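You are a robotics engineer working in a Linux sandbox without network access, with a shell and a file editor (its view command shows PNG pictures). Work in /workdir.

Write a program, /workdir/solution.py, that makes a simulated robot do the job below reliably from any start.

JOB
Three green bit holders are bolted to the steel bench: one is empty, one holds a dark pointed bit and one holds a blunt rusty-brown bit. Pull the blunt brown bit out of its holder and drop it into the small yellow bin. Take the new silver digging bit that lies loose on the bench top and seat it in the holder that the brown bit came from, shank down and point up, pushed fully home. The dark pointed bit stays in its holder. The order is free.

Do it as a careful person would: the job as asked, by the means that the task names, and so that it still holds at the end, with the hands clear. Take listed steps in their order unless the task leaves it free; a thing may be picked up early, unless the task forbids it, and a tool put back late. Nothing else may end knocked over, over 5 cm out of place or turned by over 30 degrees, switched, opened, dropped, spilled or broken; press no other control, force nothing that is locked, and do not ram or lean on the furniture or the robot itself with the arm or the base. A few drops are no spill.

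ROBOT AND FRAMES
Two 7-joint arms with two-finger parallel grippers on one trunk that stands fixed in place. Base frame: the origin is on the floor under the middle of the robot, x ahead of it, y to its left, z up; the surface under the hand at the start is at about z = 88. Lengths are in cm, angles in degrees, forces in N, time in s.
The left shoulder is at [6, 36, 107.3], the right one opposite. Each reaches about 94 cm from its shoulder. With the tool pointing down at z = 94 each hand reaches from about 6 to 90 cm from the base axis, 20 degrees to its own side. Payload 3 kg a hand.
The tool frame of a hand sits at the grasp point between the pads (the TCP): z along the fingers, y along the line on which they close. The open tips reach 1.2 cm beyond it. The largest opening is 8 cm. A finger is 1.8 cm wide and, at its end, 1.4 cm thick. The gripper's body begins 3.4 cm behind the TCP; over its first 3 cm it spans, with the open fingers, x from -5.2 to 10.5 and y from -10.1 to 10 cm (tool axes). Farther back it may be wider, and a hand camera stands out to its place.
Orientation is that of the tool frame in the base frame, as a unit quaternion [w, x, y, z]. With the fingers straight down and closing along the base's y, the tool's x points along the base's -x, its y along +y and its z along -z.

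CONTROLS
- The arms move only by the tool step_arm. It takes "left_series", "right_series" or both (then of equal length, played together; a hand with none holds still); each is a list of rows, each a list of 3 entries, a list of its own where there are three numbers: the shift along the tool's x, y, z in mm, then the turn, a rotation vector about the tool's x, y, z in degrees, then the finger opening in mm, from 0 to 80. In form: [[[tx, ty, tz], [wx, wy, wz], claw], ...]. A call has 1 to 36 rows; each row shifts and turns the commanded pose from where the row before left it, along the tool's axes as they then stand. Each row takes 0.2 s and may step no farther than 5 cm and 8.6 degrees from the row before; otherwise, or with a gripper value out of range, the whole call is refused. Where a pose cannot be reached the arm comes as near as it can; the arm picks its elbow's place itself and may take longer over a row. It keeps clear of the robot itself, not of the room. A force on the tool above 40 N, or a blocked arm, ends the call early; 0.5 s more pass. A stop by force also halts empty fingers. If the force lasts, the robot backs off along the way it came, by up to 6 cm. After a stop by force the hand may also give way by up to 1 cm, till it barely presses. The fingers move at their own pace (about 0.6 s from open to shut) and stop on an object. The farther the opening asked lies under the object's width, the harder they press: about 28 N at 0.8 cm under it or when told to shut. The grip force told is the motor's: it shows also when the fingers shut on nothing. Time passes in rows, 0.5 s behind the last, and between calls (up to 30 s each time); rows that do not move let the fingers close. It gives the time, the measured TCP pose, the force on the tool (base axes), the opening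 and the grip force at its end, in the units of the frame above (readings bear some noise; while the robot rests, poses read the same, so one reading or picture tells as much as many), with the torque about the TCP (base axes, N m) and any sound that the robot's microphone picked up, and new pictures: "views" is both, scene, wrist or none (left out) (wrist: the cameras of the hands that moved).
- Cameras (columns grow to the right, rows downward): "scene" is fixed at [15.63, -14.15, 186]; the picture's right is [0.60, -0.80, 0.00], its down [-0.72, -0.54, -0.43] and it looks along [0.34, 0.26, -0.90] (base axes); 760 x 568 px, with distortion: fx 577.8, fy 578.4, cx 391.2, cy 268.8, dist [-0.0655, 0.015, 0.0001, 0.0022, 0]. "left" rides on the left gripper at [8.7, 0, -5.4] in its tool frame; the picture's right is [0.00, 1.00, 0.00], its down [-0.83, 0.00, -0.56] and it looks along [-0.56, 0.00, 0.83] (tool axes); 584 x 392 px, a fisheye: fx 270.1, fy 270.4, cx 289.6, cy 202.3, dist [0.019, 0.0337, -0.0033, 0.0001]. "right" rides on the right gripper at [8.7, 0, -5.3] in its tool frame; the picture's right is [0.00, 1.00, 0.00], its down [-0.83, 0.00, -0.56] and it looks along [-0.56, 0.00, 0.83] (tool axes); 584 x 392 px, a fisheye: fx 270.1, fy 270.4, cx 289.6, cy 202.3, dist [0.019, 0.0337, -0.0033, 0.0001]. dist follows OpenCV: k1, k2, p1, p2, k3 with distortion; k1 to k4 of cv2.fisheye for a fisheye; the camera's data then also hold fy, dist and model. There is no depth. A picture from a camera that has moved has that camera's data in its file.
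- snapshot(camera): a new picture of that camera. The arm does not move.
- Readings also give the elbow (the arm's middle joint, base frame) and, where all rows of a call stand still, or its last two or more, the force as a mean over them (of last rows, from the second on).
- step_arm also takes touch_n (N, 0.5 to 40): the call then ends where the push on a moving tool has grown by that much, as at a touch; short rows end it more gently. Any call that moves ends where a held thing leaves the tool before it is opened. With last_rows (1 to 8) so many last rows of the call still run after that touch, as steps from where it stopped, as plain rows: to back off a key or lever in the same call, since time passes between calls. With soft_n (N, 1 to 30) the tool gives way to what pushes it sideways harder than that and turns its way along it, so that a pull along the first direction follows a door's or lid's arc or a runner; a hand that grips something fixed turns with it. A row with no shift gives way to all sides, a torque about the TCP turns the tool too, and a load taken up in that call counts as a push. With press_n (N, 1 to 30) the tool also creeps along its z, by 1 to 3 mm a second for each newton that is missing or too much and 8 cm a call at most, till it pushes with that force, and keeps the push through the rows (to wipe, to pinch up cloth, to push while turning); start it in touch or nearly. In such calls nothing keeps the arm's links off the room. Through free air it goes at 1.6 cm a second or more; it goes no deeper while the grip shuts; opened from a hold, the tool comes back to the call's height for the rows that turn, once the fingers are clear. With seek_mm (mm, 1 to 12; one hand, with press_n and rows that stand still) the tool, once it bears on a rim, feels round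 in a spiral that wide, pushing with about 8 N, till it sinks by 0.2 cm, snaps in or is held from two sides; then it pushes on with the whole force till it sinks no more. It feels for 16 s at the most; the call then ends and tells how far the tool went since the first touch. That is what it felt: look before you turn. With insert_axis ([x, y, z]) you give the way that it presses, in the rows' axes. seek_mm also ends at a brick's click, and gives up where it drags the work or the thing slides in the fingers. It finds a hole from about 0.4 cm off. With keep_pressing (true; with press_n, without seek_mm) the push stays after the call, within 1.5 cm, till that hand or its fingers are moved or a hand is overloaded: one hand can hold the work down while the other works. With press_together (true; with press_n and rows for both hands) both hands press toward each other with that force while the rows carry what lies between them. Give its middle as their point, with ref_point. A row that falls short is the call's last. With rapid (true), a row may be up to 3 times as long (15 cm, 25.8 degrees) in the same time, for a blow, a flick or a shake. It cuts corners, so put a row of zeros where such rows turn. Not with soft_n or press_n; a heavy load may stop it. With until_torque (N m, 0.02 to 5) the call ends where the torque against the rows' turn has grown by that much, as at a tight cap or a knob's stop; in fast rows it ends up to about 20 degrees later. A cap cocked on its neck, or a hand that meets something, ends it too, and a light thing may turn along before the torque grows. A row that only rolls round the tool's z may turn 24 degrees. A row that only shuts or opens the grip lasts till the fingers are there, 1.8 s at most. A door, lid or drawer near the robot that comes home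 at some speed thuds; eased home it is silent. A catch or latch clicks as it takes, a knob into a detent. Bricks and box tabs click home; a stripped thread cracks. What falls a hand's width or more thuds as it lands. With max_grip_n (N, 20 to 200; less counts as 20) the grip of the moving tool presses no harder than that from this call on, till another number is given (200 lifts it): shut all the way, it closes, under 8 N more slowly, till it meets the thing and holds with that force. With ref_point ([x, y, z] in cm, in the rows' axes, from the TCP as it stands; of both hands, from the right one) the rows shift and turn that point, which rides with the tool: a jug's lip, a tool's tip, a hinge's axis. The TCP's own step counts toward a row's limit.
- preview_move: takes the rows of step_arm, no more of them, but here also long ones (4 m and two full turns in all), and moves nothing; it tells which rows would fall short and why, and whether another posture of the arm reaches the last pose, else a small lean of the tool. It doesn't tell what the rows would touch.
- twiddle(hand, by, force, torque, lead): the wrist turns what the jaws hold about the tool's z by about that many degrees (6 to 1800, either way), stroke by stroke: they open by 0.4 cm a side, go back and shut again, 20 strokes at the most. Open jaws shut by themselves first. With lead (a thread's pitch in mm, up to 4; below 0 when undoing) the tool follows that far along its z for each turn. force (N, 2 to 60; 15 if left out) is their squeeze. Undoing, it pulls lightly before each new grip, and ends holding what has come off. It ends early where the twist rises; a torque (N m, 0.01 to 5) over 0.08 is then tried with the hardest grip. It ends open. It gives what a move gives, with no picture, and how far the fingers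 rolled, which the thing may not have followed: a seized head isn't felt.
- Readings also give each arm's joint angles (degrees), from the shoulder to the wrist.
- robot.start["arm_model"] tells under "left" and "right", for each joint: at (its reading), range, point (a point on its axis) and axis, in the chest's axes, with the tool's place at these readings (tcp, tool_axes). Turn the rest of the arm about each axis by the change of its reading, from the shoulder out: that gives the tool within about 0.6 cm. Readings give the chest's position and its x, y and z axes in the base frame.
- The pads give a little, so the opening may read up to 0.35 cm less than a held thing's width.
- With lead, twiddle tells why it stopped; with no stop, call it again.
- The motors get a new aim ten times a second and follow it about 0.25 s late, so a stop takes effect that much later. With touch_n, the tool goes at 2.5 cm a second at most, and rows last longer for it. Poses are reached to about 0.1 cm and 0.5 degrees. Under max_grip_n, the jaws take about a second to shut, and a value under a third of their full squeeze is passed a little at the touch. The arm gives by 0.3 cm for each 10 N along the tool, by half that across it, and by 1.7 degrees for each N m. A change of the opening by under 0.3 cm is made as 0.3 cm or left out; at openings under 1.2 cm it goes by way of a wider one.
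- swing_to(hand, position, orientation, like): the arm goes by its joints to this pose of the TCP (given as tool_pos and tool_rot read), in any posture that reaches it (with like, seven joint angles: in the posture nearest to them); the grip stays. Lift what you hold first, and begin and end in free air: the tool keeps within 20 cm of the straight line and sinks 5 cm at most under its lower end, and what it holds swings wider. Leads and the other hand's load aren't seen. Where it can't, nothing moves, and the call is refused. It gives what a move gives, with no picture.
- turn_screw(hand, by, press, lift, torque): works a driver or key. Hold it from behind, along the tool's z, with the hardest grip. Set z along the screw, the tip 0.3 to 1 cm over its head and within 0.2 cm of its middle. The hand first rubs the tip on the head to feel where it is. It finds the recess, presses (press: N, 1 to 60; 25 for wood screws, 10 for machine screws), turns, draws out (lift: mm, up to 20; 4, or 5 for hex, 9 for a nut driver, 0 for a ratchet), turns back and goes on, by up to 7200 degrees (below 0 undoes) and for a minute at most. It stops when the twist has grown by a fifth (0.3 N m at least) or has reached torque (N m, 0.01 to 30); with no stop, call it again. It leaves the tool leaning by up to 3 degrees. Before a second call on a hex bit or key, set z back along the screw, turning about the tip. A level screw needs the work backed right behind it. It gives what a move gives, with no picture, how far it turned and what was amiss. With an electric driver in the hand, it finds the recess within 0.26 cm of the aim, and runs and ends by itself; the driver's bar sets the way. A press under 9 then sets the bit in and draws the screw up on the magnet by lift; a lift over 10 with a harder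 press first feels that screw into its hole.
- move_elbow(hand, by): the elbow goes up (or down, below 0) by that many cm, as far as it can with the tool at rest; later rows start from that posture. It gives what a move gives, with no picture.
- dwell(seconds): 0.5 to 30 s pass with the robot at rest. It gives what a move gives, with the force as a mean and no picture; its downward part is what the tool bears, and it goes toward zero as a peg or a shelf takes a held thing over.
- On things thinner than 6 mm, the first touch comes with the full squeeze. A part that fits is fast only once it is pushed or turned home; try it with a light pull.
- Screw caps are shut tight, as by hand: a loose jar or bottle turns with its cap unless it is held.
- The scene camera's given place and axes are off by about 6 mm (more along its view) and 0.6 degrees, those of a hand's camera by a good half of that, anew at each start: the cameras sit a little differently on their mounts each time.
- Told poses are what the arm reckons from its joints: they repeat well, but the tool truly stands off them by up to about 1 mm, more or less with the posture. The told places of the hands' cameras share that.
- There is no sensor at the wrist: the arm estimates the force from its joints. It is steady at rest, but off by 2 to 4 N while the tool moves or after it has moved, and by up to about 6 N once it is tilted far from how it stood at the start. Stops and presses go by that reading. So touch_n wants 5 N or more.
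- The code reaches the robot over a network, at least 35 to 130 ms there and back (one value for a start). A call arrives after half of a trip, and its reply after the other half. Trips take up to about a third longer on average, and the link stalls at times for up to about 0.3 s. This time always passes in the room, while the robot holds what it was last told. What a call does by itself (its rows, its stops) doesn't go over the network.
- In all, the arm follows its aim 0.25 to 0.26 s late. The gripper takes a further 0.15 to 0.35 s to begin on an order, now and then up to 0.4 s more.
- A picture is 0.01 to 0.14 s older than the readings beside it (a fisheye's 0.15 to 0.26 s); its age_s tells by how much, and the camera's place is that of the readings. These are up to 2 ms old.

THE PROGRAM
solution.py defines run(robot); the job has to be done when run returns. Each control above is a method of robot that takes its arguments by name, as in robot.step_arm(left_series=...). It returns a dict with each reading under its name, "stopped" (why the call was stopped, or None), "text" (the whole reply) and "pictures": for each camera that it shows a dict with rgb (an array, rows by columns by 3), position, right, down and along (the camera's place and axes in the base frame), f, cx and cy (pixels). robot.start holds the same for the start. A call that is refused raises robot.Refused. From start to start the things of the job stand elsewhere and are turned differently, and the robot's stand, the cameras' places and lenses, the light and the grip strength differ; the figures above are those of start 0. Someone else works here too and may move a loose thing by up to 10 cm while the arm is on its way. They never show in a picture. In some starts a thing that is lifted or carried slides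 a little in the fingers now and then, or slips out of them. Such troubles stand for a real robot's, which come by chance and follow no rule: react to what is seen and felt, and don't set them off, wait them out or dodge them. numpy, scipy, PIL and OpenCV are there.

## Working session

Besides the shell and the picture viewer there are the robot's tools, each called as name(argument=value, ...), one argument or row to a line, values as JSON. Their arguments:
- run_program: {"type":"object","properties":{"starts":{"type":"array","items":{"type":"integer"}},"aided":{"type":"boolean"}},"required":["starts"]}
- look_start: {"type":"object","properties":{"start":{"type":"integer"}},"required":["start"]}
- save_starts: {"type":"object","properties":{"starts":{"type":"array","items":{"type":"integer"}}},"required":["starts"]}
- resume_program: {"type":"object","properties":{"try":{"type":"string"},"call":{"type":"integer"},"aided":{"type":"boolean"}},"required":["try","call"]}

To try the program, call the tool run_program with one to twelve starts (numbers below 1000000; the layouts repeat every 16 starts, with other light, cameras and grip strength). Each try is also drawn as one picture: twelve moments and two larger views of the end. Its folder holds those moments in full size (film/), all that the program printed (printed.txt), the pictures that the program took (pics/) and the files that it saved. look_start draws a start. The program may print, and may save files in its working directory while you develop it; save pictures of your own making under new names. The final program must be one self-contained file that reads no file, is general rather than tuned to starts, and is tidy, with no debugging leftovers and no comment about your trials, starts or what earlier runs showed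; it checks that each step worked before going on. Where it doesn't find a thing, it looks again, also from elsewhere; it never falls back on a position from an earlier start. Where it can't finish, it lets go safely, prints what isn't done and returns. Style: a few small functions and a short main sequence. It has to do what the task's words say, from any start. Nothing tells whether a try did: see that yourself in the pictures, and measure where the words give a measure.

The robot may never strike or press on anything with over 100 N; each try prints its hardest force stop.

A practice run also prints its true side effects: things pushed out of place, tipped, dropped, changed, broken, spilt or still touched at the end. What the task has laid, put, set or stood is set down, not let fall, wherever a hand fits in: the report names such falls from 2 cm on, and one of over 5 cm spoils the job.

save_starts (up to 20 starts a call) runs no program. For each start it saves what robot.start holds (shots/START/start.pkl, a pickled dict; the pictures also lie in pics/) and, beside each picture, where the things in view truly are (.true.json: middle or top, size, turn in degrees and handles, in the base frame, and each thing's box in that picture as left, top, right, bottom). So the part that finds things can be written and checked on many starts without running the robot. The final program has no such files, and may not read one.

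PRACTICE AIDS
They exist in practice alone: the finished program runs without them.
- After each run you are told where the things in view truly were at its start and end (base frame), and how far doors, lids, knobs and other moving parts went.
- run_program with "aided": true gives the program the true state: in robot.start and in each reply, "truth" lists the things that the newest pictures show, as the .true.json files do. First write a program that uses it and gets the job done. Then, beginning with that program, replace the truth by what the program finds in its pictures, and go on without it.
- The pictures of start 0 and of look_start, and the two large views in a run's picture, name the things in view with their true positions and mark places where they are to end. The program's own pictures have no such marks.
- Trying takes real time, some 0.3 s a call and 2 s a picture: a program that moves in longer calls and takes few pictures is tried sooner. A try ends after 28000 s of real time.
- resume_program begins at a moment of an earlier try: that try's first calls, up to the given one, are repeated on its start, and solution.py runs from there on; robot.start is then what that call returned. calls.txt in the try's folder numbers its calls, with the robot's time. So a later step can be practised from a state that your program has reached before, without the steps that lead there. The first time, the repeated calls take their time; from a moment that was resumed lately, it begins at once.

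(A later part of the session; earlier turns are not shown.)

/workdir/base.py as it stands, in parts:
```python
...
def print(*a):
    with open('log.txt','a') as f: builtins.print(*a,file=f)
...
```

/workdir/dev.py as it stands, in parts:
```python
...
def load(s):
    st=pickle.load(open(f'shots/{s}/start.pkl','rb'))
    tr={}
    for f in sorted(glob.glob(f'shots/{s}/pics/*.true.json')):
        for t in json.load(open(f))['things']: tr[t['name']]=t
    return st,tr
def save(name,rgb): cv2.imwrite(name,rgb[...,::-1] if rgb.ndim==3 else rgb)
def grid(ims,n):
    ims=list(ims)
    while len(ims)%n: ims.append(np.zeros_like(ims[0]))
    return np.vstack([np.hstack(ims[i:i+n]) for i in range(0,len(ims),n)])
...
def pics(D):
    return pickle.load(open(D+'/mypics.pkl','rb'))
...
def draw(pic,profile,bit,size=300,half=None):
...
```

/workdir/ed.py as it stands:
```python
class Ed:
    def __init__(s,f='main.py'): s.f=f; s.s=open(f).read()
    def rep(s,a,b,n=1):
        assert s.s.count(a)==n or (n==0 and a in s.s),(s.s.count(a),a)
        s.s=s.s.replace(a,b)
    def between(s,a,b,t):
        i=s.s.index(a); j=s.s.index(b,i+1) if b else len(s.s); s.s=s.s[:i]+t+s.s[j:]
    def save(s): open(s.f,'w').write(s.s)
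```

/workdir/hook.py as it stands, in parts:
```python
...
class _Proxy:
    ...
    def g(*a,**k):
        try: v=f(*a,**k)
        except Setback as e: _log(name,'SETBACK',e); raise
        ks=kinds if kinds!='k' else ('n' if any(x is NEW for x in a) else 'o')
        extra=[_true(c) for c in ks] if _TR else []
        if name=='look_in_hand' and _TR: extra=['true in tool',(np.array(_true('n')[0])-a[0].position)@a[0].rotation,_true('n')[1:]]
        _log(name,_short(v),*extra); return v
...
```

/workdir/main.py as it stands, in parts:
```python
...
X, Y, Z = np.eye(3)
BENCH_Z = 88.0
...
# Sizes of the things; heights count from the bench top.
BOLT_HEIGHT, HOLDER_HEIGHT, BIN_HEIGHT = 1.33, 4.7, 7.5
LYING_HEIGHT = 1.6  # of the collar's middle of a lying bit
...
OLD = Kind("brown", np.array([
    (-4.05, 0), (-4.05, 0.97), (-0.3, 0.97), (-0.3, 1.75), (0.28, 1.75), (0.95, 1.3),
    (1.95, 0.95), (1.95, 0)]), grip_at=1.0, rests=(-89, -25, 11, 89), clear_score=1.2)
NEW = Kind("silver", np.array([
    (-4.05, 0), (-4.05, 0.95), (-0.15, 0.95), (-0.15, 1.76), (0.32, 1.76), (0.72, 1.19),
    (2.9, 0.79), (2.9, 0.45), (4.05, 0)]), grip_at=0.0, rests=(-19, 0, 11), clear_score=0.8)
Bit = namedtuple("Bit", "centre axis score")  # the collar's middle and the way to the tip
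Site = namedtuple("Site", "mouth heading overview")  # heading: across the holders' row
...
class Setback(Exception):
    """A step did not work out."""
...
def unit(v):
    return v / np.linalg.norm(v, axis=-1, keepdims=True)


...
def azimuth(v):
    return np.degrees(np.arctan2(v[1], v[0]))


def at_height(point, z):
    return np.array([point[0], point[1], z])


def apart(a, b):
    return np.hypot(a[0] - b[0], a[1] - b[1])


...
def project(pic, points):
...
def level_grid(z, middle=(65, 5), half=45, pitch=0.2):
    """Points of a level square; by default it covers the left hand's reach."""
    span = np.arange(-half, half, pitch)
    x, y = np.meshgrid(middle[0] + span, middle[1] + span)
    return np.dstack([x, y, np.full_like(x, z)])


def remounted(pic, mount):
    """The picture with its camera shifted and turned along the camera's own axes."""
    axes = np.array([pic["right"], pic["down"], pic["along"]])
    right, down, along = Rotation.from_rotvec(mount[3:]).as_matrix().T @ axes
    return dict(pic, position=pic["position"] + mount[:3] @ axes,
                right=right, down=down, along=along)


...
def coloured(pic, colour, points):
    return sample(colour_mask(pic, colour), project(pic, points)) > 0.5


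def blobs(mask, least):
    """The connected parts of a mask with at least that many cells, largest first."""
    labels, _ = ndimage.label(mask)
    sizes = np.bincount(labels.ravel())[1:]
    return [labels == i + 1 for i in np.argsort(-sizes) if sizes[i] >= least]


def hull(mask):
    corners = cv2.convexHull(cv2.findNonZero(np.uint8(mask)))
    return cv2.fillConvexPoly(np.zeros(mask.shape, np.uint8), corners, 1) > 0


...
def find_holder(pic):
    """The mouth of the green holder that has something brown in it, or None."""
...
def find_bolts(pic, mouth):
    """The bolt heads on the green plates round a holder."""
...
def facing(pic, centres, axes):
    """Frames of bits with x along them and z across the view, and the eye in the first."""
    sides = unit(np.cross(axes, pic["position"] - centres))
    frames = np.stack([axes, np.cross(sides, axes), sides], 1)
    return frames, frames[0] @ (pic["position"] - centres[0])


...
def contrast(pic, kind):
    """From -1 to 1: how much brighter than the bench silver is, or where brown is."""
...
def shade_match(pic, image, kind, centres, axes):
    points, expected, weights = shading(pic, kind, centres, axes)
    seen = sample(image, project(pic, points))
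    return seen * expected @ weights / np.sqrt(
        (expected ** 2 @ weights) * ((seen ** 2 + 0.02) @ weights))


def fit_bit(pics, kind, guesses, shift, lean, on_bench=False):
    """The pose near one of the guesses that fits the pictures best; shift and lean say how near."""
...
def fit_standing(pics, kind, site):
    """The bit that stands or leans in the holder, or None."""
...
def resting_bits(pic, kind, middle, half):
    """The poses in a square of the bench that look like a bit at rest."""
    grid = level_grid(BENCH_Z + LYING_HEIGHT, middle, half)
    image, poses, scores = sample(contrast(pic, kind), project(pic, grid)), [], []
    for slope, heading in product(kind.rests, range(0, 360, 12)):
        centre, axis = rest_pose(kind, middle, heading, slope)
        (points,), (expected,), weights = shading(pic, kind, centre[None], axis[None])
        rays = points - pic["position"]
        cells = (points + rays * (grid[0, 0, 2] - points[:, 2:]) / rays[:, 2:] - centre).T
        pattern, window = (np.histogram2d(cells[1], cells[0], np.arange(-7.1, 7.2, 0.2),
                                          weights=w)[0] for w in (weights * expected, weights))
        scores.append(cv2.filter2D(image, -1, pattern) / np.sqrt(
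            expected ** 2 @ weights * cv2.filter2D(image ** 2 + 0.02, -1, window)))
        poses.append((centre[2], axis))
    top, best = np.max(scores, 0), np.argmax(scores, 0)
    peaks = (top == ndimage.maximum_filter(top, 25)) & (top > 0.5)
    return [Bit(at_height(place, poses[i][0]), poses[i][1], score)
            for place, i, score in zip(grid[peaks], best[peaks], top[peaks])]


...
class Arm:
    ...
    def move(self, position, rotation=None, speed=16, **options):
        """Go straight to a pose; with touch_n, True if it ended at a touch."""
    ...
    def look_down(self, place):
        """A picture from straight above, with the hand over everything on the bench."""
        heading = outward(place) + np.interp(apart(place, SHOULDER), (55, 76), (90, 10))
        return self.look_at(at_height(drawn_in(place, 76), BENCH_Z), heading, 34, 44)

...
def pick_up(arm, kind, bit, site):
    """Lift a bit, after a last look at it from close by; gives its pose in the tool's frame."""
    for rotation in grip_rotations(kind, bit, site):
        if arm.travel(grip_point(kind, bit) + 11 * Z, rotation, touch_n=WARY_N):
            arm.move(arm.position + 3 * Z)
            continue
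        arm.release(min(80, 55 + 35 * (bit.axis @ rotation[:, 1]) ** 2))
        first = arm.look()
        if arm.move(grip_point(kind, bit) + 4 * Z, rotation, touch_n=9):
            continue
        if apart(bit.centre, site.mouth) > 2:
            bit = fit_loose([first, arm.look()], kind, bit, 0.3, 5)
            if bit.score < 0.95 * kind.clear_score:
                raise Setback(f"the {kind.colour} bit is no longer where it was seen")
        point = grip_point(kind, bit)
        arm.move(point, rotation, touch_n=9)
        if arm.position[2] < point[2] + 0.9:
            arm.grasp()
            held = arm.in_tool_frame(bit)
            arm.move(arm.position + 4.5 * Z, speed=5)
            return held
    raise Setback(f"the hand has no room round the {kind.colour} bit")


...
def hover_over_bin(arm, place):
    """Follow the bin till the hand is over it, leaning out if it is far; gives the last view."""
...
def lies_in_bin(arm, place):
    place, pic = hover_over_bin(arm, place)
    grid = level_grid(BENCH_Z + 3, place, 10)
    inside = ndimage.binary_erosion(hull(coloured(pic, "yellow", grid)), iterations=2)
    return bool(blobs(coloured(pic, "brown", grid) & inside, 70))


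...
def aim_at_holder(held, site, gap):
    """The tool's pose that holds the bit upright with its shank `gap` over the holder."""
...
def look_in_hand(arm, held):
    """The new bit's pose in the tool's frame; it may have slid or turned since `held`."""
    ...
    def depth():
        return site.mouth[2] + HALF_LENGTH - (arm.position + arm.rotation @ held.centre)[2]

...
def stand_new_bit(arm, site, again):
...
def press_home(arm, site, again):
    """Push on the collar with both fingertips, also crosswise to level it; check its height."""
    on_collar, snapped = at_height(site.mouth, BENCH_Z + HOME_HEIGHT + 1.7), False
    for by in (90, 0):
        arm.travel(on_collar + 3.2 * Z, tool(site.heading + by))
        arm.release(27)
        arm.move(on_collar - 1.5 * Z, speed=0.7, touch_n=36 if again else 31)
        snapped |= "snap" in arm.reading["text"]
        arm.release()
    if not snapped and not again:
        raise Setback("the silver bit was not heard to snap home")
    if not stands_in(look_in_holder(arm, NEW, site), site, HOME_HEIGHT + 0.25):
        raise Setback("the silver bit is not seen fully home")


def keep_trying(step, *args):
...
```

View /workdir/hand.png

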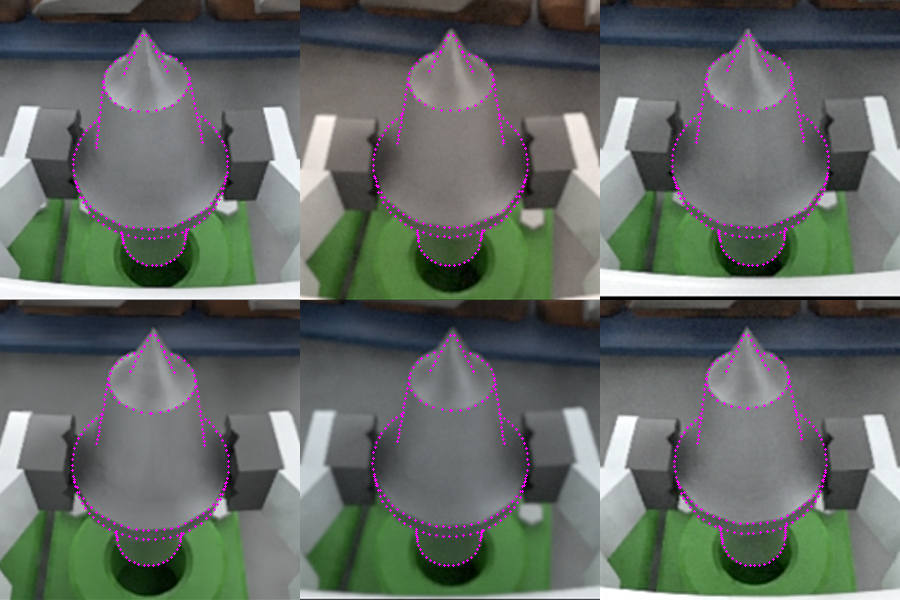

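```bash
cd /workdir && python3 - <<'EOF'
from ed import Ed
e=Ed()
e.rep('''LYING_HEIGHT = 1.6''','''BOLT_SPACINGS = (6.0, 7.0)  # on a holder's plate
LYING_HEIGHT = 1.6''')
e.between('def calibrate(','def facing(','''def match_bolts(pics, mouth):
    """The bolts' rough places; and for each picture, which of them it shows and where."""
    bolts, views = np.zeros((0, 3)), []
    for pic in pics:
        seen = find_bolts(pic, mouth)
        if len(seen) < 2:
            continue
        gaps = (bolts[None] - seen[:, None]).reshape(-1, 3)
        moved = seen + max(gaps, default=0,
                           key=lambda gap: np.sum(cdist(gaps, [gap]) < 0.5) - np.linalg.norm(gap))
        bolts = np.vstack([bolts, moved[(cdist(moved, bolts) > 0.9).all(1)]])
        views.append((pic, cdist(moved, bolts).argmin(1), project(pic, seen)))
    if len(views) < len(pics) - 1:
        raise Setback("the holders' bolts were not seen")
    return bolts, views


def calibrate(pics, mouth):
    """The hand camera's mounting error and the holders' heading, from views of their bolts."""
    def misfit(x, sides=()):
        heads = np.c_[x[6:].reshape(-1, 2), bolts[:, 2]]
        errors = [(project(remounted(pic, x[:6]), heads[which]) - pixels).ravel()
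                  for pic, which, pixels in views]
        stretch = [min(apart(*heads[side]) - BOLT_SPACINGS, key=abs) / 0.01 for side in sides]
        return np.concatenate(errors + [stretch, x[:3] / 0.35, x[3:6] / 0.006])

    bolts, views = match_bolts(pics, mouth)
    x = np.r_[np.zeros(6), bolts[:, :2].ravel()]
    x = least_squares(misfit, x, loss="soft_l1", x_scale="jac").x
    heads = x[6:].reshape(-1, 2)
    sides = np.argwhere(np.triu(abs(cdist(heads, heads) - np.mean(BOLT_SPACINGS)) < 0.75))
    x = least_squares(misfit, x, loss="soft_l1", x_scale="jac", args=(sides,)).x
    headings = [(azimuth(a - b) + 45) % 90 - 45 for a, b in heads[sides]]
    return x[:6], np.median(headings or [0])


''')
e.rep('BOLT_SPACINGS = (6.0, 7.0)','BOLT_SPACINGS = np.array([6.0, 7.0])')
e.rep('chain, combinations, product','chain, product')
e.save()
EOF
cat > t17.py <<'EOF'
import dev,glob,pickle,re,sys,main
from main import *
np.set_printoptions(precision=2,suppress=True,linewidth=220)
C=pickle.load(open('cal.pkl','rb')); main.BOLT_HEIGHT=float(sys.argv[1]); E=[]
for c in C:
    if not c['hand'] or c['name'].endswith('019_start22'): continue
    m,h=calibrate(c['cal'],c['mouth']); site=Site(at_height(c['H'],92.7),0,None)
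    p=c['hand'][1]; t=np.array(p['truth']['new digging bit']['centre'])
    q=remounted(p,m); b=fit_bit([q],NEW,[(t,Z),(t+.2*X,Z),(t-.2*X,Z)],.4,8)
    o=fit_standing([remounted(p,m) for p in c['cal']],OLD,site)
    P=dev.pics(c['name'])[-2:]; n=fit_standing([remounted(p,m) for p in P],NEW,site)
    E.append(np.r_[(m-c['m2'])[2],b.centre-t,o.centre-site.mouth,n.centre-P[-1]['truth']['new digging bit']['centre'],h])
E=np.array(E); print(sys.argv[1]); print(E.mean(0),E.std(0),E.min(0),E.max(0),sep='\n')
EOF
(OMP_NUM_THREADS=1 python3 t17.py 1.33 > a.txt & OMP_NUM_THREADS=1 python3 t17.py 1.45 > b.txt; wait); cat a.txt b.txt
```

```text
1.33
[ 0.01  0.13 -0.01  0.01 -0.02  0.01  0.45 -0.   -0.   -0.21  0.06]
[0.02 0.05 0.05 0.1  0.03 0.04 0.01 0.03 0.06 0.04 0.21]
[-0.02  0.04 -0.1  -0.24 -0.07 -0.07  0.42 -0.04 -0.1  -0.31 -0.27]
[ 0.04  0.24  0.09  0.14  0.02  0.11  0.47  0.06  0.11 -0.14  0.44]
1.45
[-0.06  0.03 -0.02 -0.03 -0.01  0.01  0.57 -0.   -0.   -0.09  0.06]
[0.02 0.05 0.05 0.09 0.03 0.04 0.02 0.03 0.05 0.03 0.21]
[-0.09 -0.06 -0.11 -0.25 -0.06 -0.07  0.53 -0.04 -0.09 -0.16 -0.31]
[-0.03  0.16  0.07  0.1   0.02  0.12  0.61  0.05  0.09 -0.03  0.44]
```

```bash
cd /workdir && sed -i 's/BIN_HEIGHT = 1.33, 4.7/BIN_HEIGHT = 1.5, 4.7/; s/HOME_HEIGHT + 0.25)/HOME_HEIGHT + 0.2)/' main.py && cat > t18.py <<'EOF'
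import dev,time
from main import *
np.set_printoptions(precision=2,suppress=True,linewidth=200)
P=dev.pics('runs/020_start30'); m,h=calibrate(P[1:6],find_holder(P[0])); ims=[]; cs=[]
b=Bit(np.array([52.1,7.85,89.66]),unit(np.array([.58,.74,-.33])),0)
for p in P:
    if 150<p['clock']<190 and p['cam']=='left':
        p=remounted(p,m); f=fit_bit([p],NEW,[b],[.3,.3,.1],[5,5,1],True); im=contrast(p,NEW)
        print(p['clock'],p['position'],f.centre,round(f.score,2),shade_match(p,im,NEW,f.centre[None],f.axis[None]),[(g.centre,g.axis,round(g.score,2)) for g in resting_bits(p,NEW,b.centre,9)])
        ims.append(dev.draw(p,NEW.profile,f,300)); cs.append(dev.draw(dict(p,rgb=np.uint8(np.dstack([127+127*im]*3))),NEW.profile,f,300))
dev.save('x.png',dev.grid(ims+cs,len(ims)))
EOF
python3 t18.py
```

```text
157.0 [ 50.21   4.85 132.61] [52.06  7.79 89.67] 0.81 [0.54] [(array([49.9 ,  5.25, 89.76]), array([-0.67, -0.74,  0.  ]), np.float64(0.53))]
163.0 [ 42.04  15.16 132.65] [52.09  7.89 89.7 ] 0.82 [0.6] [(array([50.3 ,  5.05, 89.76]), array([-0.5 , -0.87,  0.  ]), np.float64(0.57))]
166.6 [ 51.98   7.69 132.77] [52.06  7.8  89.69] 0.85 [0.6] [(array([52.1 ,  7.65, 89.77]), array([ 0.63,  0.7 , -0.33]), np.float64(0.54))]
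184.8 [ 58.38  16.3  103.39] [52.12  7.86 89.74] 0.88 [0.55] []
189.5 [58.38 16.21 96.38] [52.13  7.82 89.75] 0.48 [0.27] [(array([55.7 ,  1.45, 89.76]), array([ 0.9 , -0.4 ,  0.19]), np.float64(0.52))]
```

View /workdir/x.png

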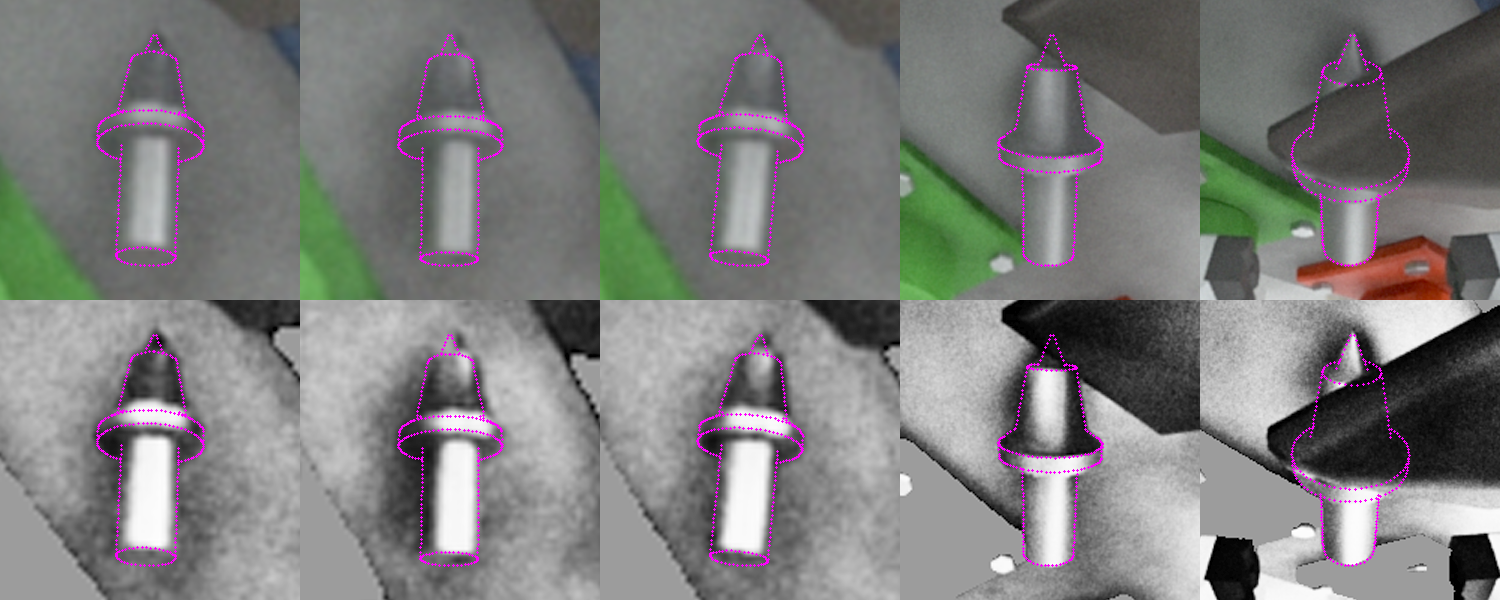

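```bash
cd /workdir && sed -i 's/if bit.score < 0.95 \* kind.clear_score/if bit.score < 0.8 * kind.clear_score/; s/ndimage.maximum_filter(top, 25)/ndimage.maximum_filter(top, 13)/' main.py && tac runs/019_start22/log.txt | sed '/pick_up Bit/q' | tac | grep -v "  pic" | sed 's/ q \[[^]]*\]//' | cut -c1-140 | head -24
```

```text
457.6 pick_up Bit([ 0.03  0.01 -0.11] [ 0.98  0.04 -0.17] 1.13) ([57.5, -17.5, 94.3], 116.0, 79)
459.0   step l 4 {} [57.42, -17.55, 105.02] F [0.1, 0.0, -2.4] w 3.53 
462.5   step l 15 {} [47.85, -5.21, 105.07] F [-1.2, -3.1, -2.3] w 3.53 
466.2   step l 16 {} [38.2, 7.05, 104.88] F [-1.1, -1.7, -0.2] w 3.53 
467.2   step l 2 {} [38.11, 7.05, 100.79] F [-1.5, 1.3, -0.7] w 3.53 
468.2 look_in_hand Bit([ 0.04 -0.03 -0.07] [ 0.99  0.04 -0.16] 0.50) true in tool [-0.1  -0.06  0.09] (-151.0, 1)
472.5   step l 3 {} [38.05, 6.93, 98.25] F [-2.1, -1.0, 0.2] w 3.53 
473.5 look_in_hand Bit([ 0.03 -0.06 -0.07] [ 0.98  0.04 -0.17] 0.49) true in tool [-0.14  0.01  0.07] (-151.0, 1)
477.5   step l 1 {} [38.0, 7.03, 97.35] F [0.0, 0.5, -1.2] w 3.53 
479.9   step l 9 {'touch_n': 8} [38.2, 6.87, 94.89] F [0.2, 0.2, -0.6] w 3.53 
480.9 look_in_hand Bit([-0.24 -0.07  0.02] [ 0.99  0.05 -0.16] 0.52) true in tool [-0.05 -0.02  0.11] (-150.0, 1)
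485.7   step l 7 {'touch_n': 6} [38.17, 6.73, 94.82] F [-0.1, 0.6, -0.8] w 3.53 stopped in row 6 (left hand): the force on the tool changed 
486.4   step l 1 {} [38.18, 6.88, 94.93] F [-1.1, 0.4, -0.9] w 3.53 
486.4 feels_caught True
487.7   step l 2 {} [38.18, 6.89, 94.93] F [-1.1, -0.5, -0.3] w 5.53 
487.7 insert None ([37.6, 7.6, 94.1], -150.0, 14)
489.1   step l 4 {} [38.2, 6.84, 105.05] F [-0.5, -1.3, 0.4] w 5.53 
491.8   step l 11 {} [38.82, 6.98, 103.33] F [-0.5, 1.4, -0.6] w 5.53 
495.8   step l 12 {} [38.0, 7.93, 103.55] F [-1.7, -1.2, -1.3] w 5.53 
496.9 fit_standing Bit([37.62  7.69 93.94] [-0.13  0.19  0.97] 0.51) ([37.6, 7.6, 94.1], -150.0, 14)
499.6   step l 7 {} [37.94, 7.92, 122.96] F [-0.7, -0.9, -1.0] w 5.53 
502.6   step l 12 {} [31.98, 33.94, 136.04] F [-1.2, -0.6, -2.2] w 5.53 
```

```bash
cd /workdir && grep " 487.7 s" runs/019_start22/calls.txt; python3 - <<'EOF'
import dev
from main import *
P=dev.pics('runs/019_start22'); m,h=calibrate(P[1:6],find_holder(P[0]))
open('res3.py','w').write(f'''

def _run(robot):
    arm=Arm(robot,'left'); arm.claw=55; arm.mount=np.array({m.tolist()}); site=Site(np.array([38,7,92.7]),0,None)
    try: stand_new_bit(arm,site,True)
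    except Setback as e: print(e); return
    keep_trying(press_home,arm,site)
''')
EOF
cat main.py hook.py res3.py > solution.py
```

```text
243 487.7 s step_arm
```

resume_program(
  try="runs/019_start22",
  call=243,
  aided=true,
)

```text
start 22: the program ran to its end; ended at 582 s after 55 calls; force stops 0; side effects: new bit was dropped, not set down; picture: runs/021_start22/film.png
truly, at the start (base frame, cm): first bit holder middle [38.0, 7.0, 90.4], turned 90.0 degrees; blunt digging bit middle [38.0, 7.0, 92.4], turned 90.0 degrees; swarf bin middle [81.7, 20.1, 91.7], turned 72.0 degrees; new digging bit middle [59.0, -13.9, 89.6], turned -180.0 degrees; rivet press crank middle [50.0, -26.9, 110.3], turned to 0.0 degrees (shut 0.0, open 1130.0); rivet press ram middle [50.0, -32.0, 98.0], slid to 0.0 (shut 0.0, open 2.6); third tooth nut middle [57.0, 22.0, 94.0], turned to 45.0 degrees (shut -1080.0, open 60.0); joining pin middle [76.0, -20.0, 90.9], slid to 0.0 (shut 0.0, open 1.0); first tooth nut middle [57.0, -2.0, 94.0], turned to 45.0 degrees (shut -1080.0, open 60.0); joining link middle [76.0, -20.0, 89.8], turned 90.0 degrees; second tooth nut middle [57.0, 10.0, 94.0], turned to 45.0 degrees (shut -1080.0, open 60.0); hub bearing middle [74.0, -38.0, 93.3], slid to 0.0 (shut 0.0, open 1.5); headed boom pin middle [39.0, -10.0, 95.7], slid to 0.0 (shut 0.0, open 1.2); idler hub middle [74.0, -38.0, 90.2], turned 90.0 degrees; new spark plug middle [63.0, 40.0, 90.8], turned 90.0 degrees; part-worn digging bit middle [38.0, 15.5, 93.0], turned 90.0 degrees
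truly, at the end (base frame, cm): first bit holder middle [38.0, 7.0, 90.4], turned 90.0 degrees; blunt digging bit middle [81.9, 20.2, 91.6], turned 79.0 degrees; swarf bin middle [81.7, 20.1, 91.7], turned 72.0 degrees; new digging bit middle [38.0, 7.0, 93.3], turned -150.0 degrees; part-worn digging bit middle [38.0, 15.5, 93.0], turned 90.0 degrees; headed boom pin middle [39.0, -10.0, 95.7], slid to 0.0 (shut 0.0, open 1.2); second tooth nut middle [57.0, 10.0, 94.0], turned to 45.0 degrees (shut -1080.0, open 60.0); first tooth nut middle [57.0, -2.0, 94.0], turned to 45.0 degrees (shut -1080.0, open 60.0); third tooth nut middle [57.0, 22.0, 94.0], turned to 45.0 degrees (shut -1080.0, open 60.0); arbor press lever middle [49.4, -58.2, 134.4], turned to -0.0 degrees (shut 0.0, open 110.0); rivet press crank middle [50.0, -26.9, 110.3], turned to 0.0 degrees (shut 0.0, open 1130.0); rivet press ram middle [50.0, -32.0, 98.0], slid to 0.0 (shut 0.0, open 2.6); new spark plug middle [63.0, 40.0, 90.8], turned 90.0 degrees; arbor press ram middle [57.0, -64.0, 114.2], slid to -0.0 (shut 0.0, open 7.0)
truly, parts that move: rivet press crank turns from 0 (shut) to 1130 (open) degrees: 0 at the start, 0 to 28.8 on the way, 0 at the end; rivet press ram slides from 0 (shut) to 26 (open) mm: 0 at the start, 0 to 0.6 on the way, 0 at the end; third tooth nut turns from -1080 (shut) to 60 (open) degrees: 45 at the start, 45 to 45 on the way, 45 at the end; joining pin slides from 0 (shut) to 10 (open) mm: 0 at the start, 0 to 0 on the way, 0 at the end; first tooth nut turns from -1080 (shut) to 60 (open) degrees: 45 at the start, 45 to 45 on the way, 45 at the end; second tooth nut turns from -1080 (shut) to 60 (open) degrees: 45 at the start, 45 to 45 on the way, 45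 at the end; hub bearing slides from 0 (shut) to 15 (open) mm: 0 at the start, 0 to 0 on the way, 0 at the end; headed boom pin slides from 0 (shut) to 12 (open) mm: 0 at the start, 0 to 0 on the way, 0 at the end
```

```bash
cd /workdir && d=$(ls -d runs/* | tail -1); echo $d; grep -v "  pic" $d/log.txt | sed 's/ q \[[^]]*\]//' | cut -c1-130 | grep -v "{} .*w 5\."
```

```text
runs/021_start22
497.1 fit_standing Bit([37.65  7.68 93.96] [-0.15  0.16  0.98] 0.49) ([37.6, 7.6, 94.1], -150.0, 14)
501.1   step l 12 {'touch_n': 12} [37.65, 7.71, 105.61] F [-0.6, -0.8, -0.9] w 5.53 
506.4   step l 3 {'touch_n': 9} [37.67, 7.67, 98.72] F [-0.2, 1.4, -0.2] w 5.53 
508.6   step l 2 {'touch_n': 9} [37.64, 7.72, 94.75] F [0.1, 0.8, 1.5] w 5.53 
510.4   step l 2 {} [37.66, 7.68, 94.78] F [2.4, -2.5, 0.4] w 3.57 
511.9   step l 5 {} [37.63, 7.66, 99.23] F [-0.4, 0.7, -3.1] w 3.57 
511.9 pick_up Bit([-0.01 -0.    0.82] [-0.15 -0.16 -0.98] 0.49) ([37.6, 7.6, 98.5], -150.0, 13)
512.9   step l 2 {} [37.58, 7.66, 104.96] F [0.7, -2.3, -1.2] w 3.57 
514.1   step l 2 {} [38.15, 6.83, 104.97] F [-0.3, -1.3, -2.2] w 3.57 
515.0   step l 2 {} [38.07, 6.92, 101.63] F [0.5, 0.2, -1.2] w 3.57 
516.0 look_in_hand Bit([0.19 0.02 0.6 ] [-0.11 -0.2  -0.97] 0.47) true in tool [0.02 0.02 0.66] (-149.0, 3)
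522.5   step l 3 {} [37.88, 6.88, 98.91] F [-0.1, 0.2, -1.3] w 3.57 
523.5 look_in_hand Bit([0.2  0.04 0.63] [-0.11 -0.2  -0.97] 0.45) true in tool [-0.01  0.02  0.64] (-149.0, 0)
529.2   step l 1 {} [37.89, 6.91, 98.05] F [1.4, 1.0, -1.4] w 3.57 
531.5   step l 9 {'touch_n': 8} [37.98, 6.93, 95.66] F [-2.0, -0.9, 1.1] w 3.57 
532.6 look_in_hand Bit([-1.3   0.27  1.63] [ 0.25 -0.15 -0.96] 0.36) true in tool [-0.01  0.06  0.67] (-150.0, 2)
538.9   step l 7 {'touch_n': 6} [37.96, 6.88, 95.52] F [0.1, -1.2, -0.9] w 3.57 stopped in row 4 (left hand): the force on the too
539.7   step l 1 {} [37.96, 6.88, 95.52] F [-0.1, -1.7, -3.7] w 3.57 
539.7 feels_caught True
540.8 insert None ([37.9, 7.0, 94.9], -150.0, 2)
547.9 fit_standing Bit([37.87  7.07 94.84] [-0.03 -0.01  1.  ] 0.50) ([37.9, 7.0, 94.9], -150.0, 2)
552.2   step l 2 {} [38.0, 6.94, 98.17] F [-0.3, -0.9, -0.7] w 2.69 
558.7   step l 34 {'touch_n': 31} [38.03, 6.88, 95.65] F [-0.5, 2.8, 4.3] w 2.62 stopped in row 30 (left hand): the force on the t
558.7 SOUND heard: snap
567.0   step l 2 {} [38.06, 6.96, 98.16] F [-0.5, 1.2, 0.1] w 2.73 
573.0   step l 34 {'touch_n': 31} [38.11, 7.02, 96.17] F [-0.1, 2.9, 5.5] w 2.62 stopped in row 27 (left hand): the force on the t
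581.6 fit_standing Bit([37.99  7.03 93.23] [-0.   -0.01  1.  ] 0.54) ([38.0, 7.0, 93.3], -150.0, 0)
581.6 press_home None ([38.0, 7.0, 93.3], -150.0, 0)
```

```bash
cd /workdir && python3 - <<'EOF'
from ed import Ed
e=Ed()
e.rep('''def fit_standing(''','''def without_shank(kind):
    return kind._replace(profile=kind.profile[2:])


def fit_standing(''')
e.rep('''fit_bit(pics, kind._replace(profile=kind.profile[2:]), guesses''','''fit_bit(pics, without_shank(kind), guesses''')
e.rep('def look_in_hand(arm, held):','def look_in_hand(arm, held, kind=NEW):')
e.rep('fit_bit([pic], NEW, guesses, 0.4, 8)','fit_bit([pic], kind, guesses, 0.4, 8)')
e.between('''    for _ in range(3):
        for gap in''','''        arm.move(*aim_at_holder(held, site, -1.9)''','''    held = look_in_hand(arm, held)
    for _ in range(3):
        arm.move(*aim_at_holder(held, site, 1.5), speed=6)
        held = look_in_hand(arm, held)
        arm.move(*aim_at_holder(held, site, 0.6), speed=6)
''')
e.rep('''        held = look_in_hand(arm, held)
        if depth() > 1''','''        held = look_in_hand(arm, held, without_shank(NEW))
        if depth() > 1''')
e.save()
EOF
cat > t19.py <<'EOF'
import dev,glob,pickle,re,sys,main
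from main import *
np.set_printoptions(precision=2,suppress=True,linewidth=220)
C=pickle.load(open('cal.pkl','rb')); C.append(dict([c for c in C if c['name'].endswith('019_start22')][0],name='runs/021_start22'))
class A: pass
for c in C[int(sys.argv[1])::2]:
    if not c['hand']: continue
    m,h=calibrate(c['cal'],c['mouth']); log=open(c['name']+'/log.txt').read().split('\n')
    i=[int(log[i-1].split()[2]) for i,l in enumerate(log) if 'look_in_hand Bit' in l][2]
    p=dev.pics(c['name'])[i]; t=np.array(p['truth']['new digging bit']['centre'])
    a=A(); a.position=np.array(p['pos']); a.rotation=Rotation.from_quat(np.roll(p['rot'],-1)).as_matrix(); a.look=lambda:remounted(p,m); a.in_tool_frame=lambda b:b
    b=look_in_hand(a,Bit((t-a.position)@a.rotation,Z@a.rotation,0),without_shank(NEW)); print(c['name'],b.centre-t,b.axis,round(b.score,2))
EOF
(OMP_NUM_THREADS=1 python3 t19.py 0 > a.txt & OMP_NUM_THREADS=1 python3 t19.py 1 > b.txt; wait); cat a.txt b.txt
```

```text
runs/017_start108 [-0.06 -0.01 -0.07] [ 0. -0.  1.] 0.49
runs/017_start291010 [-0.14 -0.07  0.01] [0. 0. 1.] 0.48
runs/019_start20 [ 0.   -0.02 -0.18] [ 0. -0.  1.] 0.53
runs/019_start22 [-0.02  0.03 -0.28] [-0.   -0.01  1.  ] 0.52
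runs/019_start24 [ 0.03 -0.   -0.15] [0.   0.01 1.  ] 0.5
runs/020_start22 [-0.01  0.06 -0.25] [ 0.03 -0.01  1.  ] 0.52
runs/020_start28 [-0.06 -0.08 -0.08] [0.02 0.01 1.  ] 0.47
runs/021_start22 [ 0.23 -0.01  0.07] [-0.03  0.02  1.  ] 0.41
runs/017_start14 [-0.    0.04 -0.04] [0.01 0.   1.  ] 0.51
runs/017_start3 [ 0.03  0.01 -0.02] [0.03 0.01 1.  ] 0.46
runs/019_start21 [ 0.1   0.01 -0.13] [ 0.02 -0.    1.  ] 0.48
runs/019_start23 [-0.05 -0.03  0.01] [-0.02  0.01  1.  ] 0.49
runs/019_start25 [ 0.06  0.01 -0.05] [-0. -0.  1.] 0.51
runs/019_start27 [-0.02  0.01 -0.02] [0.01 0.   1.  ] 0.49
runs/020_start23 [ 0.1  -0.03 -0.1 ] [-0.02  0.01  1.  ] 0.43
runs/020_start29 [-0.01  0.03  0.05] [-0.  0.  1.] 0.46
runs/020_start31 [ 0.03 -0.07 -0.16] [-0.02  0.    1.  ] 0.52
```

```bash
cd /workdir && python3 - <<'EOF'
from ed import Ed
e=Ed()
e.between('def lies_in_bin','def discard_old_bit','''def lies_in_bin(arm, place):
    place, pic = hover_over_bin(arm, place)
    return brown_in_bin(pic, place) or brown_in_bin(arm.look_down(place), place)


''')
e.rep('''def find_bolts(''','''def brown_in_bin(pic, place):
    grid = level_grid(BENCH_Z + 3, place, 10)
    yellow = coloured(pic, "yellow", grid)
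    inside = yellow.any() and ndimage.binary_erosion(hull(yellow), iterations=2)
    return bool(blobs(coloured(pic, "brown", grid) & inside, 70))


def find_bolts(''')
e.rep('best.score < 0.85 * kind','best.score < 0.9 * kind')
e.save()
EOF
cat > lint.py <<'EOF'
import ast,sys,builtins
src=open('main.py').read(); T=ast.parse(src)
loads={n.id for n in ast.walk(T) if isinstance(n,ast.Name) and isinstance(n.ctx,ast.Load)}|{n.attr for n in ast.walk(T) if isinstance(n,ast.Attribute)}
defs={n.id for n in ast.walk(T) if isinstance(n,ast.Name) and isinstance(n.ctx,ast.Store)}|{n.name for n in ast.walk(T) if isinstance(n,(ast.FunctionDef,ast.ClassDef))}|{(a.asname or a.name) for n in ast.walk(T) if isinstance(n,(ast.Import,ast.ImportFrom)) for a in n.names}
args={a.arg for a in ast.walk(T) if isinstance(a,ast.arg)}|{n.name for n in ast.walk(T) if isinstance(n,ast.ExceptHandler)}
print('unused',defs-loads); print('undefined',{n.id for n in ast.walk(T) if isinstance(n,ast.Name)}-defs-args-set(dir(builtins)))
for f in ast.walk(T):
    if isinstance(f,ast.FunctionDef):
        l={n.id for n in ast.walk(f) if isinstance(n,ast.Name) and isinstance(n.ctx,ast.Load)}
        u=({a.arg for a in f.args.args}|{n.id for n in ast.walk(f) if isinstance(n,ast.Name)})-l-{'_'}
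        if u: print(f.name,u)
print([i+1 for i,l in enumerate(src.split('\n')) if len(l)>100],len(src.split('\n')))
EOF
python3 lint.py; sed -n '/^# -* the arm/,$p' main.py
```

```text
unused {'__init__', 'run', '_'}
undefined set()
measure_site {'again'}
[] 823
# ---------------------------------------------------------------- the arm

class Arm:
    def __init__(self, robot, side):
        self.robot, self.side, self.reading = robot, side, robot.start
        self.claw, self.holding, self.mount = 60, False, np.zeros(6)

    @property
    def position(self):
        return np.array(self.reading[self.side + "_tool_pos"])

    @property
    def rotation(self):
        return Rotation.from_quat(np.roll(self.reading[self.side + "_tool_rot"], -1)).as_matrix()

    def in_tool_frame(self, bit):
        return Bit(*np.array([bit.centre - self.position, bit.axis]) @ self.rotation, bit.score)

    def play(self, rows, **options):
        """Run rows of (shift, turn); True if they were stopped early."""
        series = [[list(shift), list(spin), self.claw] for shift, spin in np.array(rows).tolist()]
        for first in range(0, len(series), 36):
            options[self.side + "_series"] = series[first:first + 36]
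            try:
                self.reading = self.robot.step_arm(**options)
            except self.robot.Refused as refusal:
                raise Setback(f"a move was refused ({refusal})") from refusal
            if self.holding and self.reading[self.side + "_width"] < 1.2:
                self.claw, self.holding = 55, False
                raise Setback("the bit is not in the fingers")
            if self.reading["stopped"]:
                return True
        return False

    def move(self, position, rotation=None, speed=16, **options):
        """Go straight to a pose; with touch_n, True if it ended at a touch."""
        start, way = self.rotation, position - self.position
        spin = Rotation.from_matrix(np.eye(3) if rotation is None else start.T @ rotation)
        spin = spin.as_rotvec(degrees=True)
        count = int(max(np.linalg.norm(way) / (0.2 * speed), np.linalg.norm(spin) / 8)) + 1
        stopped = self.play([(10 * way @ start @ turn(spin, i / count) / count, spin / count)
                             for i in range(count)], **options)
        if not options and (stopped or np.linalg.norm(position - self.position) > 2):
            raise Setback(self.reading["stopped"] or "a place is out of reach")
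        return stopped

    def travel(self, position, rotation, **options):
        """Like move, but up, across and down, and turning within the wrist's range."""
        top = min(max(position[2], self.position[2]), SURVEY_Z)
        for point in way_up(self.position, top):
            self.move(point)
        way = way_up(position, top)[::-1] + [position]
        heading = azimuth(self.rotation[:, 1]) + 90
        by = twist(way[0], azimuth(rotation[:, 1]) + 90) - twist(self.position, heading)
        if abs(by) > 120:
            self.move((self.position + way[0]) / 2, tool(heading + by / 2), **options)
        return any(self.move(point, rotation, **options) for point in way)

    def hold_still(self, rows=1, **options):
        return self.play(np.zeros((rows, 2, 3)), **options)

    def grasp(self):
        self.claw, self.holding = 0, True
        self.hold_still(2)

    def release(self, opening=55):
        self.claw, self.holding = float(opening), False
        self.hold_still(2)

    def park(self):
        """Go out of the scene camera's way and set the elbow upright."""
        place = [32, 34 if self.side == "left" else -34, PARK_Z]
        self.travel(np.array(place), tool(180))
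        with suppress(self.robot.Refused):
            self.reading = self.robot.swing_to(hand=self.side, position=place,
                                               orientation=[0, 0, 1, 0], like=ELBOW_UP)

    def look(self, camera=None):
        """A picture, taken once the arm has come to rest."""
        self.reading = self.robot.dwell(seconds=0.5)
        pic = self.robot.snapshot(camera=camera or self.side)["pictures"][camera or self.side]
        return pic if camera else remounted(pic, self.mount)

    def look_at(self, point, heading, lean, distance, **options):
        rotation = tool(heading, lean)
        self.travel(point - rotation @ (CAMERA_AT + distance * CAMERA_ALONG), rotation, **options)
        return self.look()

    def look_down(self, place):
        """A picture from straight above, with the hand over everything on the bench."""
        heading = outward(place) + np.interp(apart(place, SHOULDER), (55, 76), (90, 10))
        return self.look_at(at_height(drawn_in(place, 76), BENCH_Z), heading, 34, 44)

    def surveys(self):
        """Pictures of the bench from one viewpoint after another."""
        self.park()
        yield self.look("scene")
        for place in ((42, 15), (45, -5), (68, -2), (68, 22)):
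            yield self.look_down(at_height(place, BENCH_Z))

    def search(self, finder, name, *pics):
        for pic in chain(pics, self.surveys()):
            found = finder(pic)
            if found is not None:
                return found
        raise Setback(f"the {name} was not found")


# ---------------------------------------------------------------- the steps

def measure_site(arm, again):
    """Find the brown bit's holder and calibrate the hand camera on its bolts."""
    arm.park()
    arm.mount, overview = np.zeros(6), arm.look("scene")
    mouth = arm.search(find_holder, "holder with the brown bit", overview)
    pics = [arm.look_at(mouth, *view) for view in
            ((180, 30, 28), (180, 0, 17), (90, 15, 21), (0, 20, 25), (0, 0, 17))]
    arm.mount, heading = calibrate(pics, mouth)
    pics = [remounted(pic, arm.mount) for pic in pics]
    site = Site(arm.search(find_holder, "holder with the brown bit", *pics), heading, overview)
    bit = fit_standing(pics, OLD, site)
    if not bit:
        raise Setback("the brown bit was not seen from close by")
    return site._replace(mouth=at_height(bit.centre, site.mouth[2]))


def look_in_holder(arm, kind, site):
    pics = [arm.look_at(site.mouth + 2 * Z, site.heading + by, 0, 17) for by in (0, 90)]
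    return fit_standing(pics, kind, site)


def find_loose(arm, kind, site):
    """Look for a loose bit all over the bench, and at each likely place from straight above."""
    tried, best = [site.mouth], Bit(None, None, 0)
    for pic in arm.surveys():
        height = pic["position"][2] - BENCH_Z
        middle = pic["position"] - pic["along"] * height / pic["along"][2]
        for guess in sorted(resting_bits(pic, kind, middle, 0.55 * height), key=SCORE)[::-1]:
            place = guess.centre
            if within_reach(place, site) and min(apart(place, old) for old in tried) > 3:
                tried.append(place)
                above = arm.look_down(place)
                for bit in resting_bits(above, kind, place, 9) or [guess]:
                    bit = fit_loose([above], kind, bit, [0.3, 0.3, 0.1], [5, 5, 1])
                    best = max(best, bit, key=SCORE)
                if best.score > kind.clear_score:
                    return best
    if best.score < 0.9 * kind.clear_score:
        raise Setback(f"the {kind.colour} bit was not found")
    return best


def grip_point(kind, bit):
    """On the bit's axis, with the palm clear of the bit and the tips clear of the bench."""
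    point, top = bit.centre + kind.grip_at * bit.axis, bit.centre[2] + heights(kind, bit.axis)[1]
    return at_height(point, max(point[2], top - 3.2, BENCH_Z + LYING_HEIGHT))


def grip_rotations(kind, bit, site):
    """Ways to take a loose bit, best first: camera on the side of the tip, square to the axis."""
    dip = -np.degrees(np.arcsin(bit.axis[2]))
    heading = azimuth(bit.axis) if abs(dip) < 70 else site.heading
    ways = [(heading, -dip)] if kind is NEW and 5 < dip < 25 else []
    ways += [(heading + skew + flip, 0) for skew in (0, 30, -30, 55, -55) for flip in (0, 180)]
    return [tool(*way) for way in ways if abs(twist(bit.centre, way[0])) < 152]


def pick_up(arm, kind, bit, site):
    """Lift a bit, after a last look at it from close by; gives its pose in the tool's frame."""
    for rotation in grip_rotations(kind, bit, site):
        if arm.travel(grip_point(kind, bit) + 11 * Z, rotation, touch_n=WARY_N):
            arm.move(arm.position + 3 * Z)
            continue
        arm.release(min(80, 55 + 35 * (bit.axis @ rotation[:, 1]) ** 2))
        first = arm.look()
        if arm.move(grip_point(kind, bit) + 4 * Z, rotation, touch_n=9):
            continue
        if apart(bit.centre, site.mouth) > 2:
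            bit = fit_loose([first, arm.look()], kind, bit, 0.3, 5)
            if bit.score < 0.8 * kind.clear_score:
                raise Setback(f"the {kind.colour} bit is no longer where it was seen")
        point = grip_point(kind, bit)
        arm.move(point, rotation, touch_n=9)
        if arm.position[2] < point[2] + 0.9:
            arm.grasp()
            held = arm.in_tool_frame(bit)
            arm.move(arm.position + 4.5 * Z, speed=5)
            return held
    raise Setback(f"the hand has no room round the {kind.colour} bit")


def set_down(arm, site):
    """Lay the held bit on a bare part of the bench."""
    spot = free_spot(site)
    arm.travel(spot + 10 * Z, tool(outward(spot) + 40), touch_n=WARY_N)
    arm.move(spot + (LYING_HEIGHT - 0.2) * Z, speed=2, touch_n=6)
    arm.release()


def pull_out(arm, site):
    head = site.mouth + 1.6 * Z
    arm.travel(head + 6 * Z, tool(site.heading))
    if arm.move(head, tool(site.heading), touch_n=10) and arm.position[2] > head[2] + 0.5:
        raise Setback("the fingers did not get round the brown bit")
    arm.grasp()
    arm.move(head + 4.5 * Z, speed=2.5)


def hover_over_bin(arm, place):
    """Follow the bin till the hand is over it, leaning out if it is far; gives the last view."""
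    for _ in range(ATTEMPTS):
        lean = np.interp(apart(place, SHOULDER), (72, 85, 92), (0, 32, 58))
        rotation = tool(outward(place), lean)
        arm.travel(at_height(place - 2 * rotation[:, 2], TRAVEL_Z + 1), rotation)
        pic = arm.look()
        seen = find_bin(pic)
        if seen is not None and apart(seen, place) < 1.5:
            return seen, pic
        place = arm.search(find_bin, "yellow bin") if seen is None else seen
    raise Setback("the hand did not get over the bin")


def lies_in_bin(arm, place):
    place, pic = hover_over_bin(arm, place)
    return brown_in_bin(pic, place) or brown_in_bin(arm.look_down(place), place)


def discard_old_bit(arm, site, again):
    place = arm.search(find_bin, "yellow bin", site.overview)
    if not again:
        pull_out(arm, site)
    elif not arm.holding:
        bit = look_in_holder(arm, OLD, site)
        if not bit and lies_in_bin(arm, place):
            return
        pick_up(arm, OLD, bit or find_loose(arm, OLD, site), site)
    place, _ = hover_over_bin(arm, place)
    lowest_edge = arm.rotation[2] @ [-5.2, 0, -3.4]
    arm.move(at_height(place - 2 * arm.rotation[:, 2], BENCH_Z + BIN_HEIGHT + 2 - lowest_edge),
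             touch_n=10)
    arm.release(45)
    if not lies_in_bin(arm, place):
        raise Setback("the brown bit is not seen in the bin")


def aim_at_holder(held, site, gap):
    """The tool's pose that holds the bit upright with its shank `gap` over the holder."""
    if held.axis[0] < -0.15 or abs(held.axis[1]) > 0.2 or held.axis[2] > 0.12:
        raise Setback("the silver bit needs another grip")
    heading = site.heading
    while apart(site.mouth - HAND_LENGTH * turn(Z, heading) @ X, SHOULDER) < 28 and heading < 90:
        heading += 1  # the elbow folds no farther
    rotation = tool(heading, np.degrees(np.arctan2(held.axis[0], -held.axis[2])))
    rotation = Rotation.align_vectors([Z], [rotation @ held.axis])[0].as_matrix() @ rotation
    return site.mouth + (HALF_LENGTH + gap) * Z - rotation @ held.centre, rotation


def look_in_hand(arm, held, kind=NEW):
    """The new bit's pose in the tool's frame; it may have slid or turned since `held`."""
    pic, rotation, guesses = arm.look(), arm.rotation, []
    pinch = held.centre - held.axis * (held.centre @ held.axis)
    for along, *tips in product((1, -0.1, -1.2, -2.3), (-0.35, 0, 0.35), (-0.35, 0, 0.35)):
        axis = rotation @ unit(held.axis + tips[0] * Y + tips[1] * np.cross(Y, held.axis))
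        guesses.append((arm.position + rotation @ (pinch * [1, 0, 1]) + along * axis, axis))
    bit = fit_bit([pic], kind, guesses, 0.4, 8)
    if bit.score < 0.3:
        raise Setback("the silver bit is not seen between the fingers")
    return arm.in_tool_frame(bit)


def feels_caught(arm):
    """Whether the held bit meets a wall when the hand goes a little to the side."""
    start = arm.position
    caught = arm.move(start + 0.8 * arm.rotation[:, 1], speed=0.6, touch_n=6)
    arm.move(start, speed=2)
    return caught


def insert(arm, held, site):
    """Start the shank in the holder, far enough for the bit to stand there."""
    def depth():
        return site.mouth[2] + HALF_LENGTH - (arm.position + arm.rotation @ held.centre)[2]

    arm.travel(*aim_at_holder(held, site, 4))
    held = look_in_hand(arm, held)
    for _ in range(3):
        arm.move(*aim_at_holder(held, site, 1.5), speed=6)
        held = look_in_hand(arm, held)
        arm.move(*aim_at_holder(held, site, 0.6), speed=6)
        arm.move(*aim_at_holder(held, site, -1.9), speed=1.5, touch_n=8)
        if depth() < 1:
            arm.hold_still(3, press_n=8, seek_mm=6, insert_axis=list(-held.axis))
        held = look_in_hand(arm, held, without_shank(NEW))
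        if depth() > 1 and feels_caught(arm):
            arm.release()
            return
    raise Setback("the shank did not enter the holder")


def stands_in(bit, site, height):
    """Whether a bit is upright in the holder, with its collar under that height."""
    return (bit and apart(bit.centre, site.mouth) < 0.5 and bit.axis[2] > 0.99
            and bit.centre[2] < BENCH_Z + height)


def stand_new_bit(arm, site, again):
    if arm.holding:
        set_down(arm, site)
    bit = again and look_in_holder(arm, NEW, site)
    if not stands_in(bit, site, STARTED_HEIGHT):
        insert(arm, pick_up(arm, NEW, bit or find_loose(arm, NEW, site), site), site)
        if not stands_in(look_in_holder(arm, NEW, site), site, STARTED_HEIGHT):
            raise Setback("the silver bit is not seen standing in the holder")


def press_home(arm, site, again):
    """Push on the collar with both fingertips, also crosswise to level it; check its height."""
    on_collar, snapped = at_height(site.mouth, BENCH_Z + HOME_HEIGHT + 1.7), False
    for by in (90, 0):
        arm.travel(on_collar + 3.2 * Z, tool(site.heading + by))
        arm.release(27)
        arm.move(on_collar - 1.5 * Z, speed=0.7, touch_n=36 if again else 31)
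        snapped |= "snap" in arm.reading["text"]
        arm.release()
    if not snapped and not again:
        raise Setback("the silver bit was not heard to snap home")
    if not stands_in(look_in_holder(arm, NEW, site), site, HOME_HEIGHT + 0.2):
        raise Setback("the silver bit is not seen fully home")


def keep_trying(step, *args):
    for attempt in range(ATTEMPTS - 1):
        try:
            return step(*args, again=attempt > 0)
        except Setback as setback:
            print(f"Trying again: {setback}.")
    return step(*args, again=True)


def run(robot):
    arm, other, site = Arm(robot, "left"), Arm(robot, "right"), None
    to_do = {discard_old_bit: "dropping the brown bit into the bin",
             stand_new_bit: "standing the silver bit in the holder",
             press_home: "pushing the silver bit home"}
    try:
        other.move(at_height(other.position, PARK_Z - 6))
        other.park()
        site = keep_trying(measure_site, arm)
        for step in list(to_do):
            keep_trying(step, arm, site)
            del to_do[step]
        print("Done.")
    except Setback as setback:
        print(f"Stopped: {setback}. Not done: {', '.join(to_do.values())}.")
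    with suppress(Setback):
        if arm.holding:
            set_down(arm, site)
        arm.park()
```

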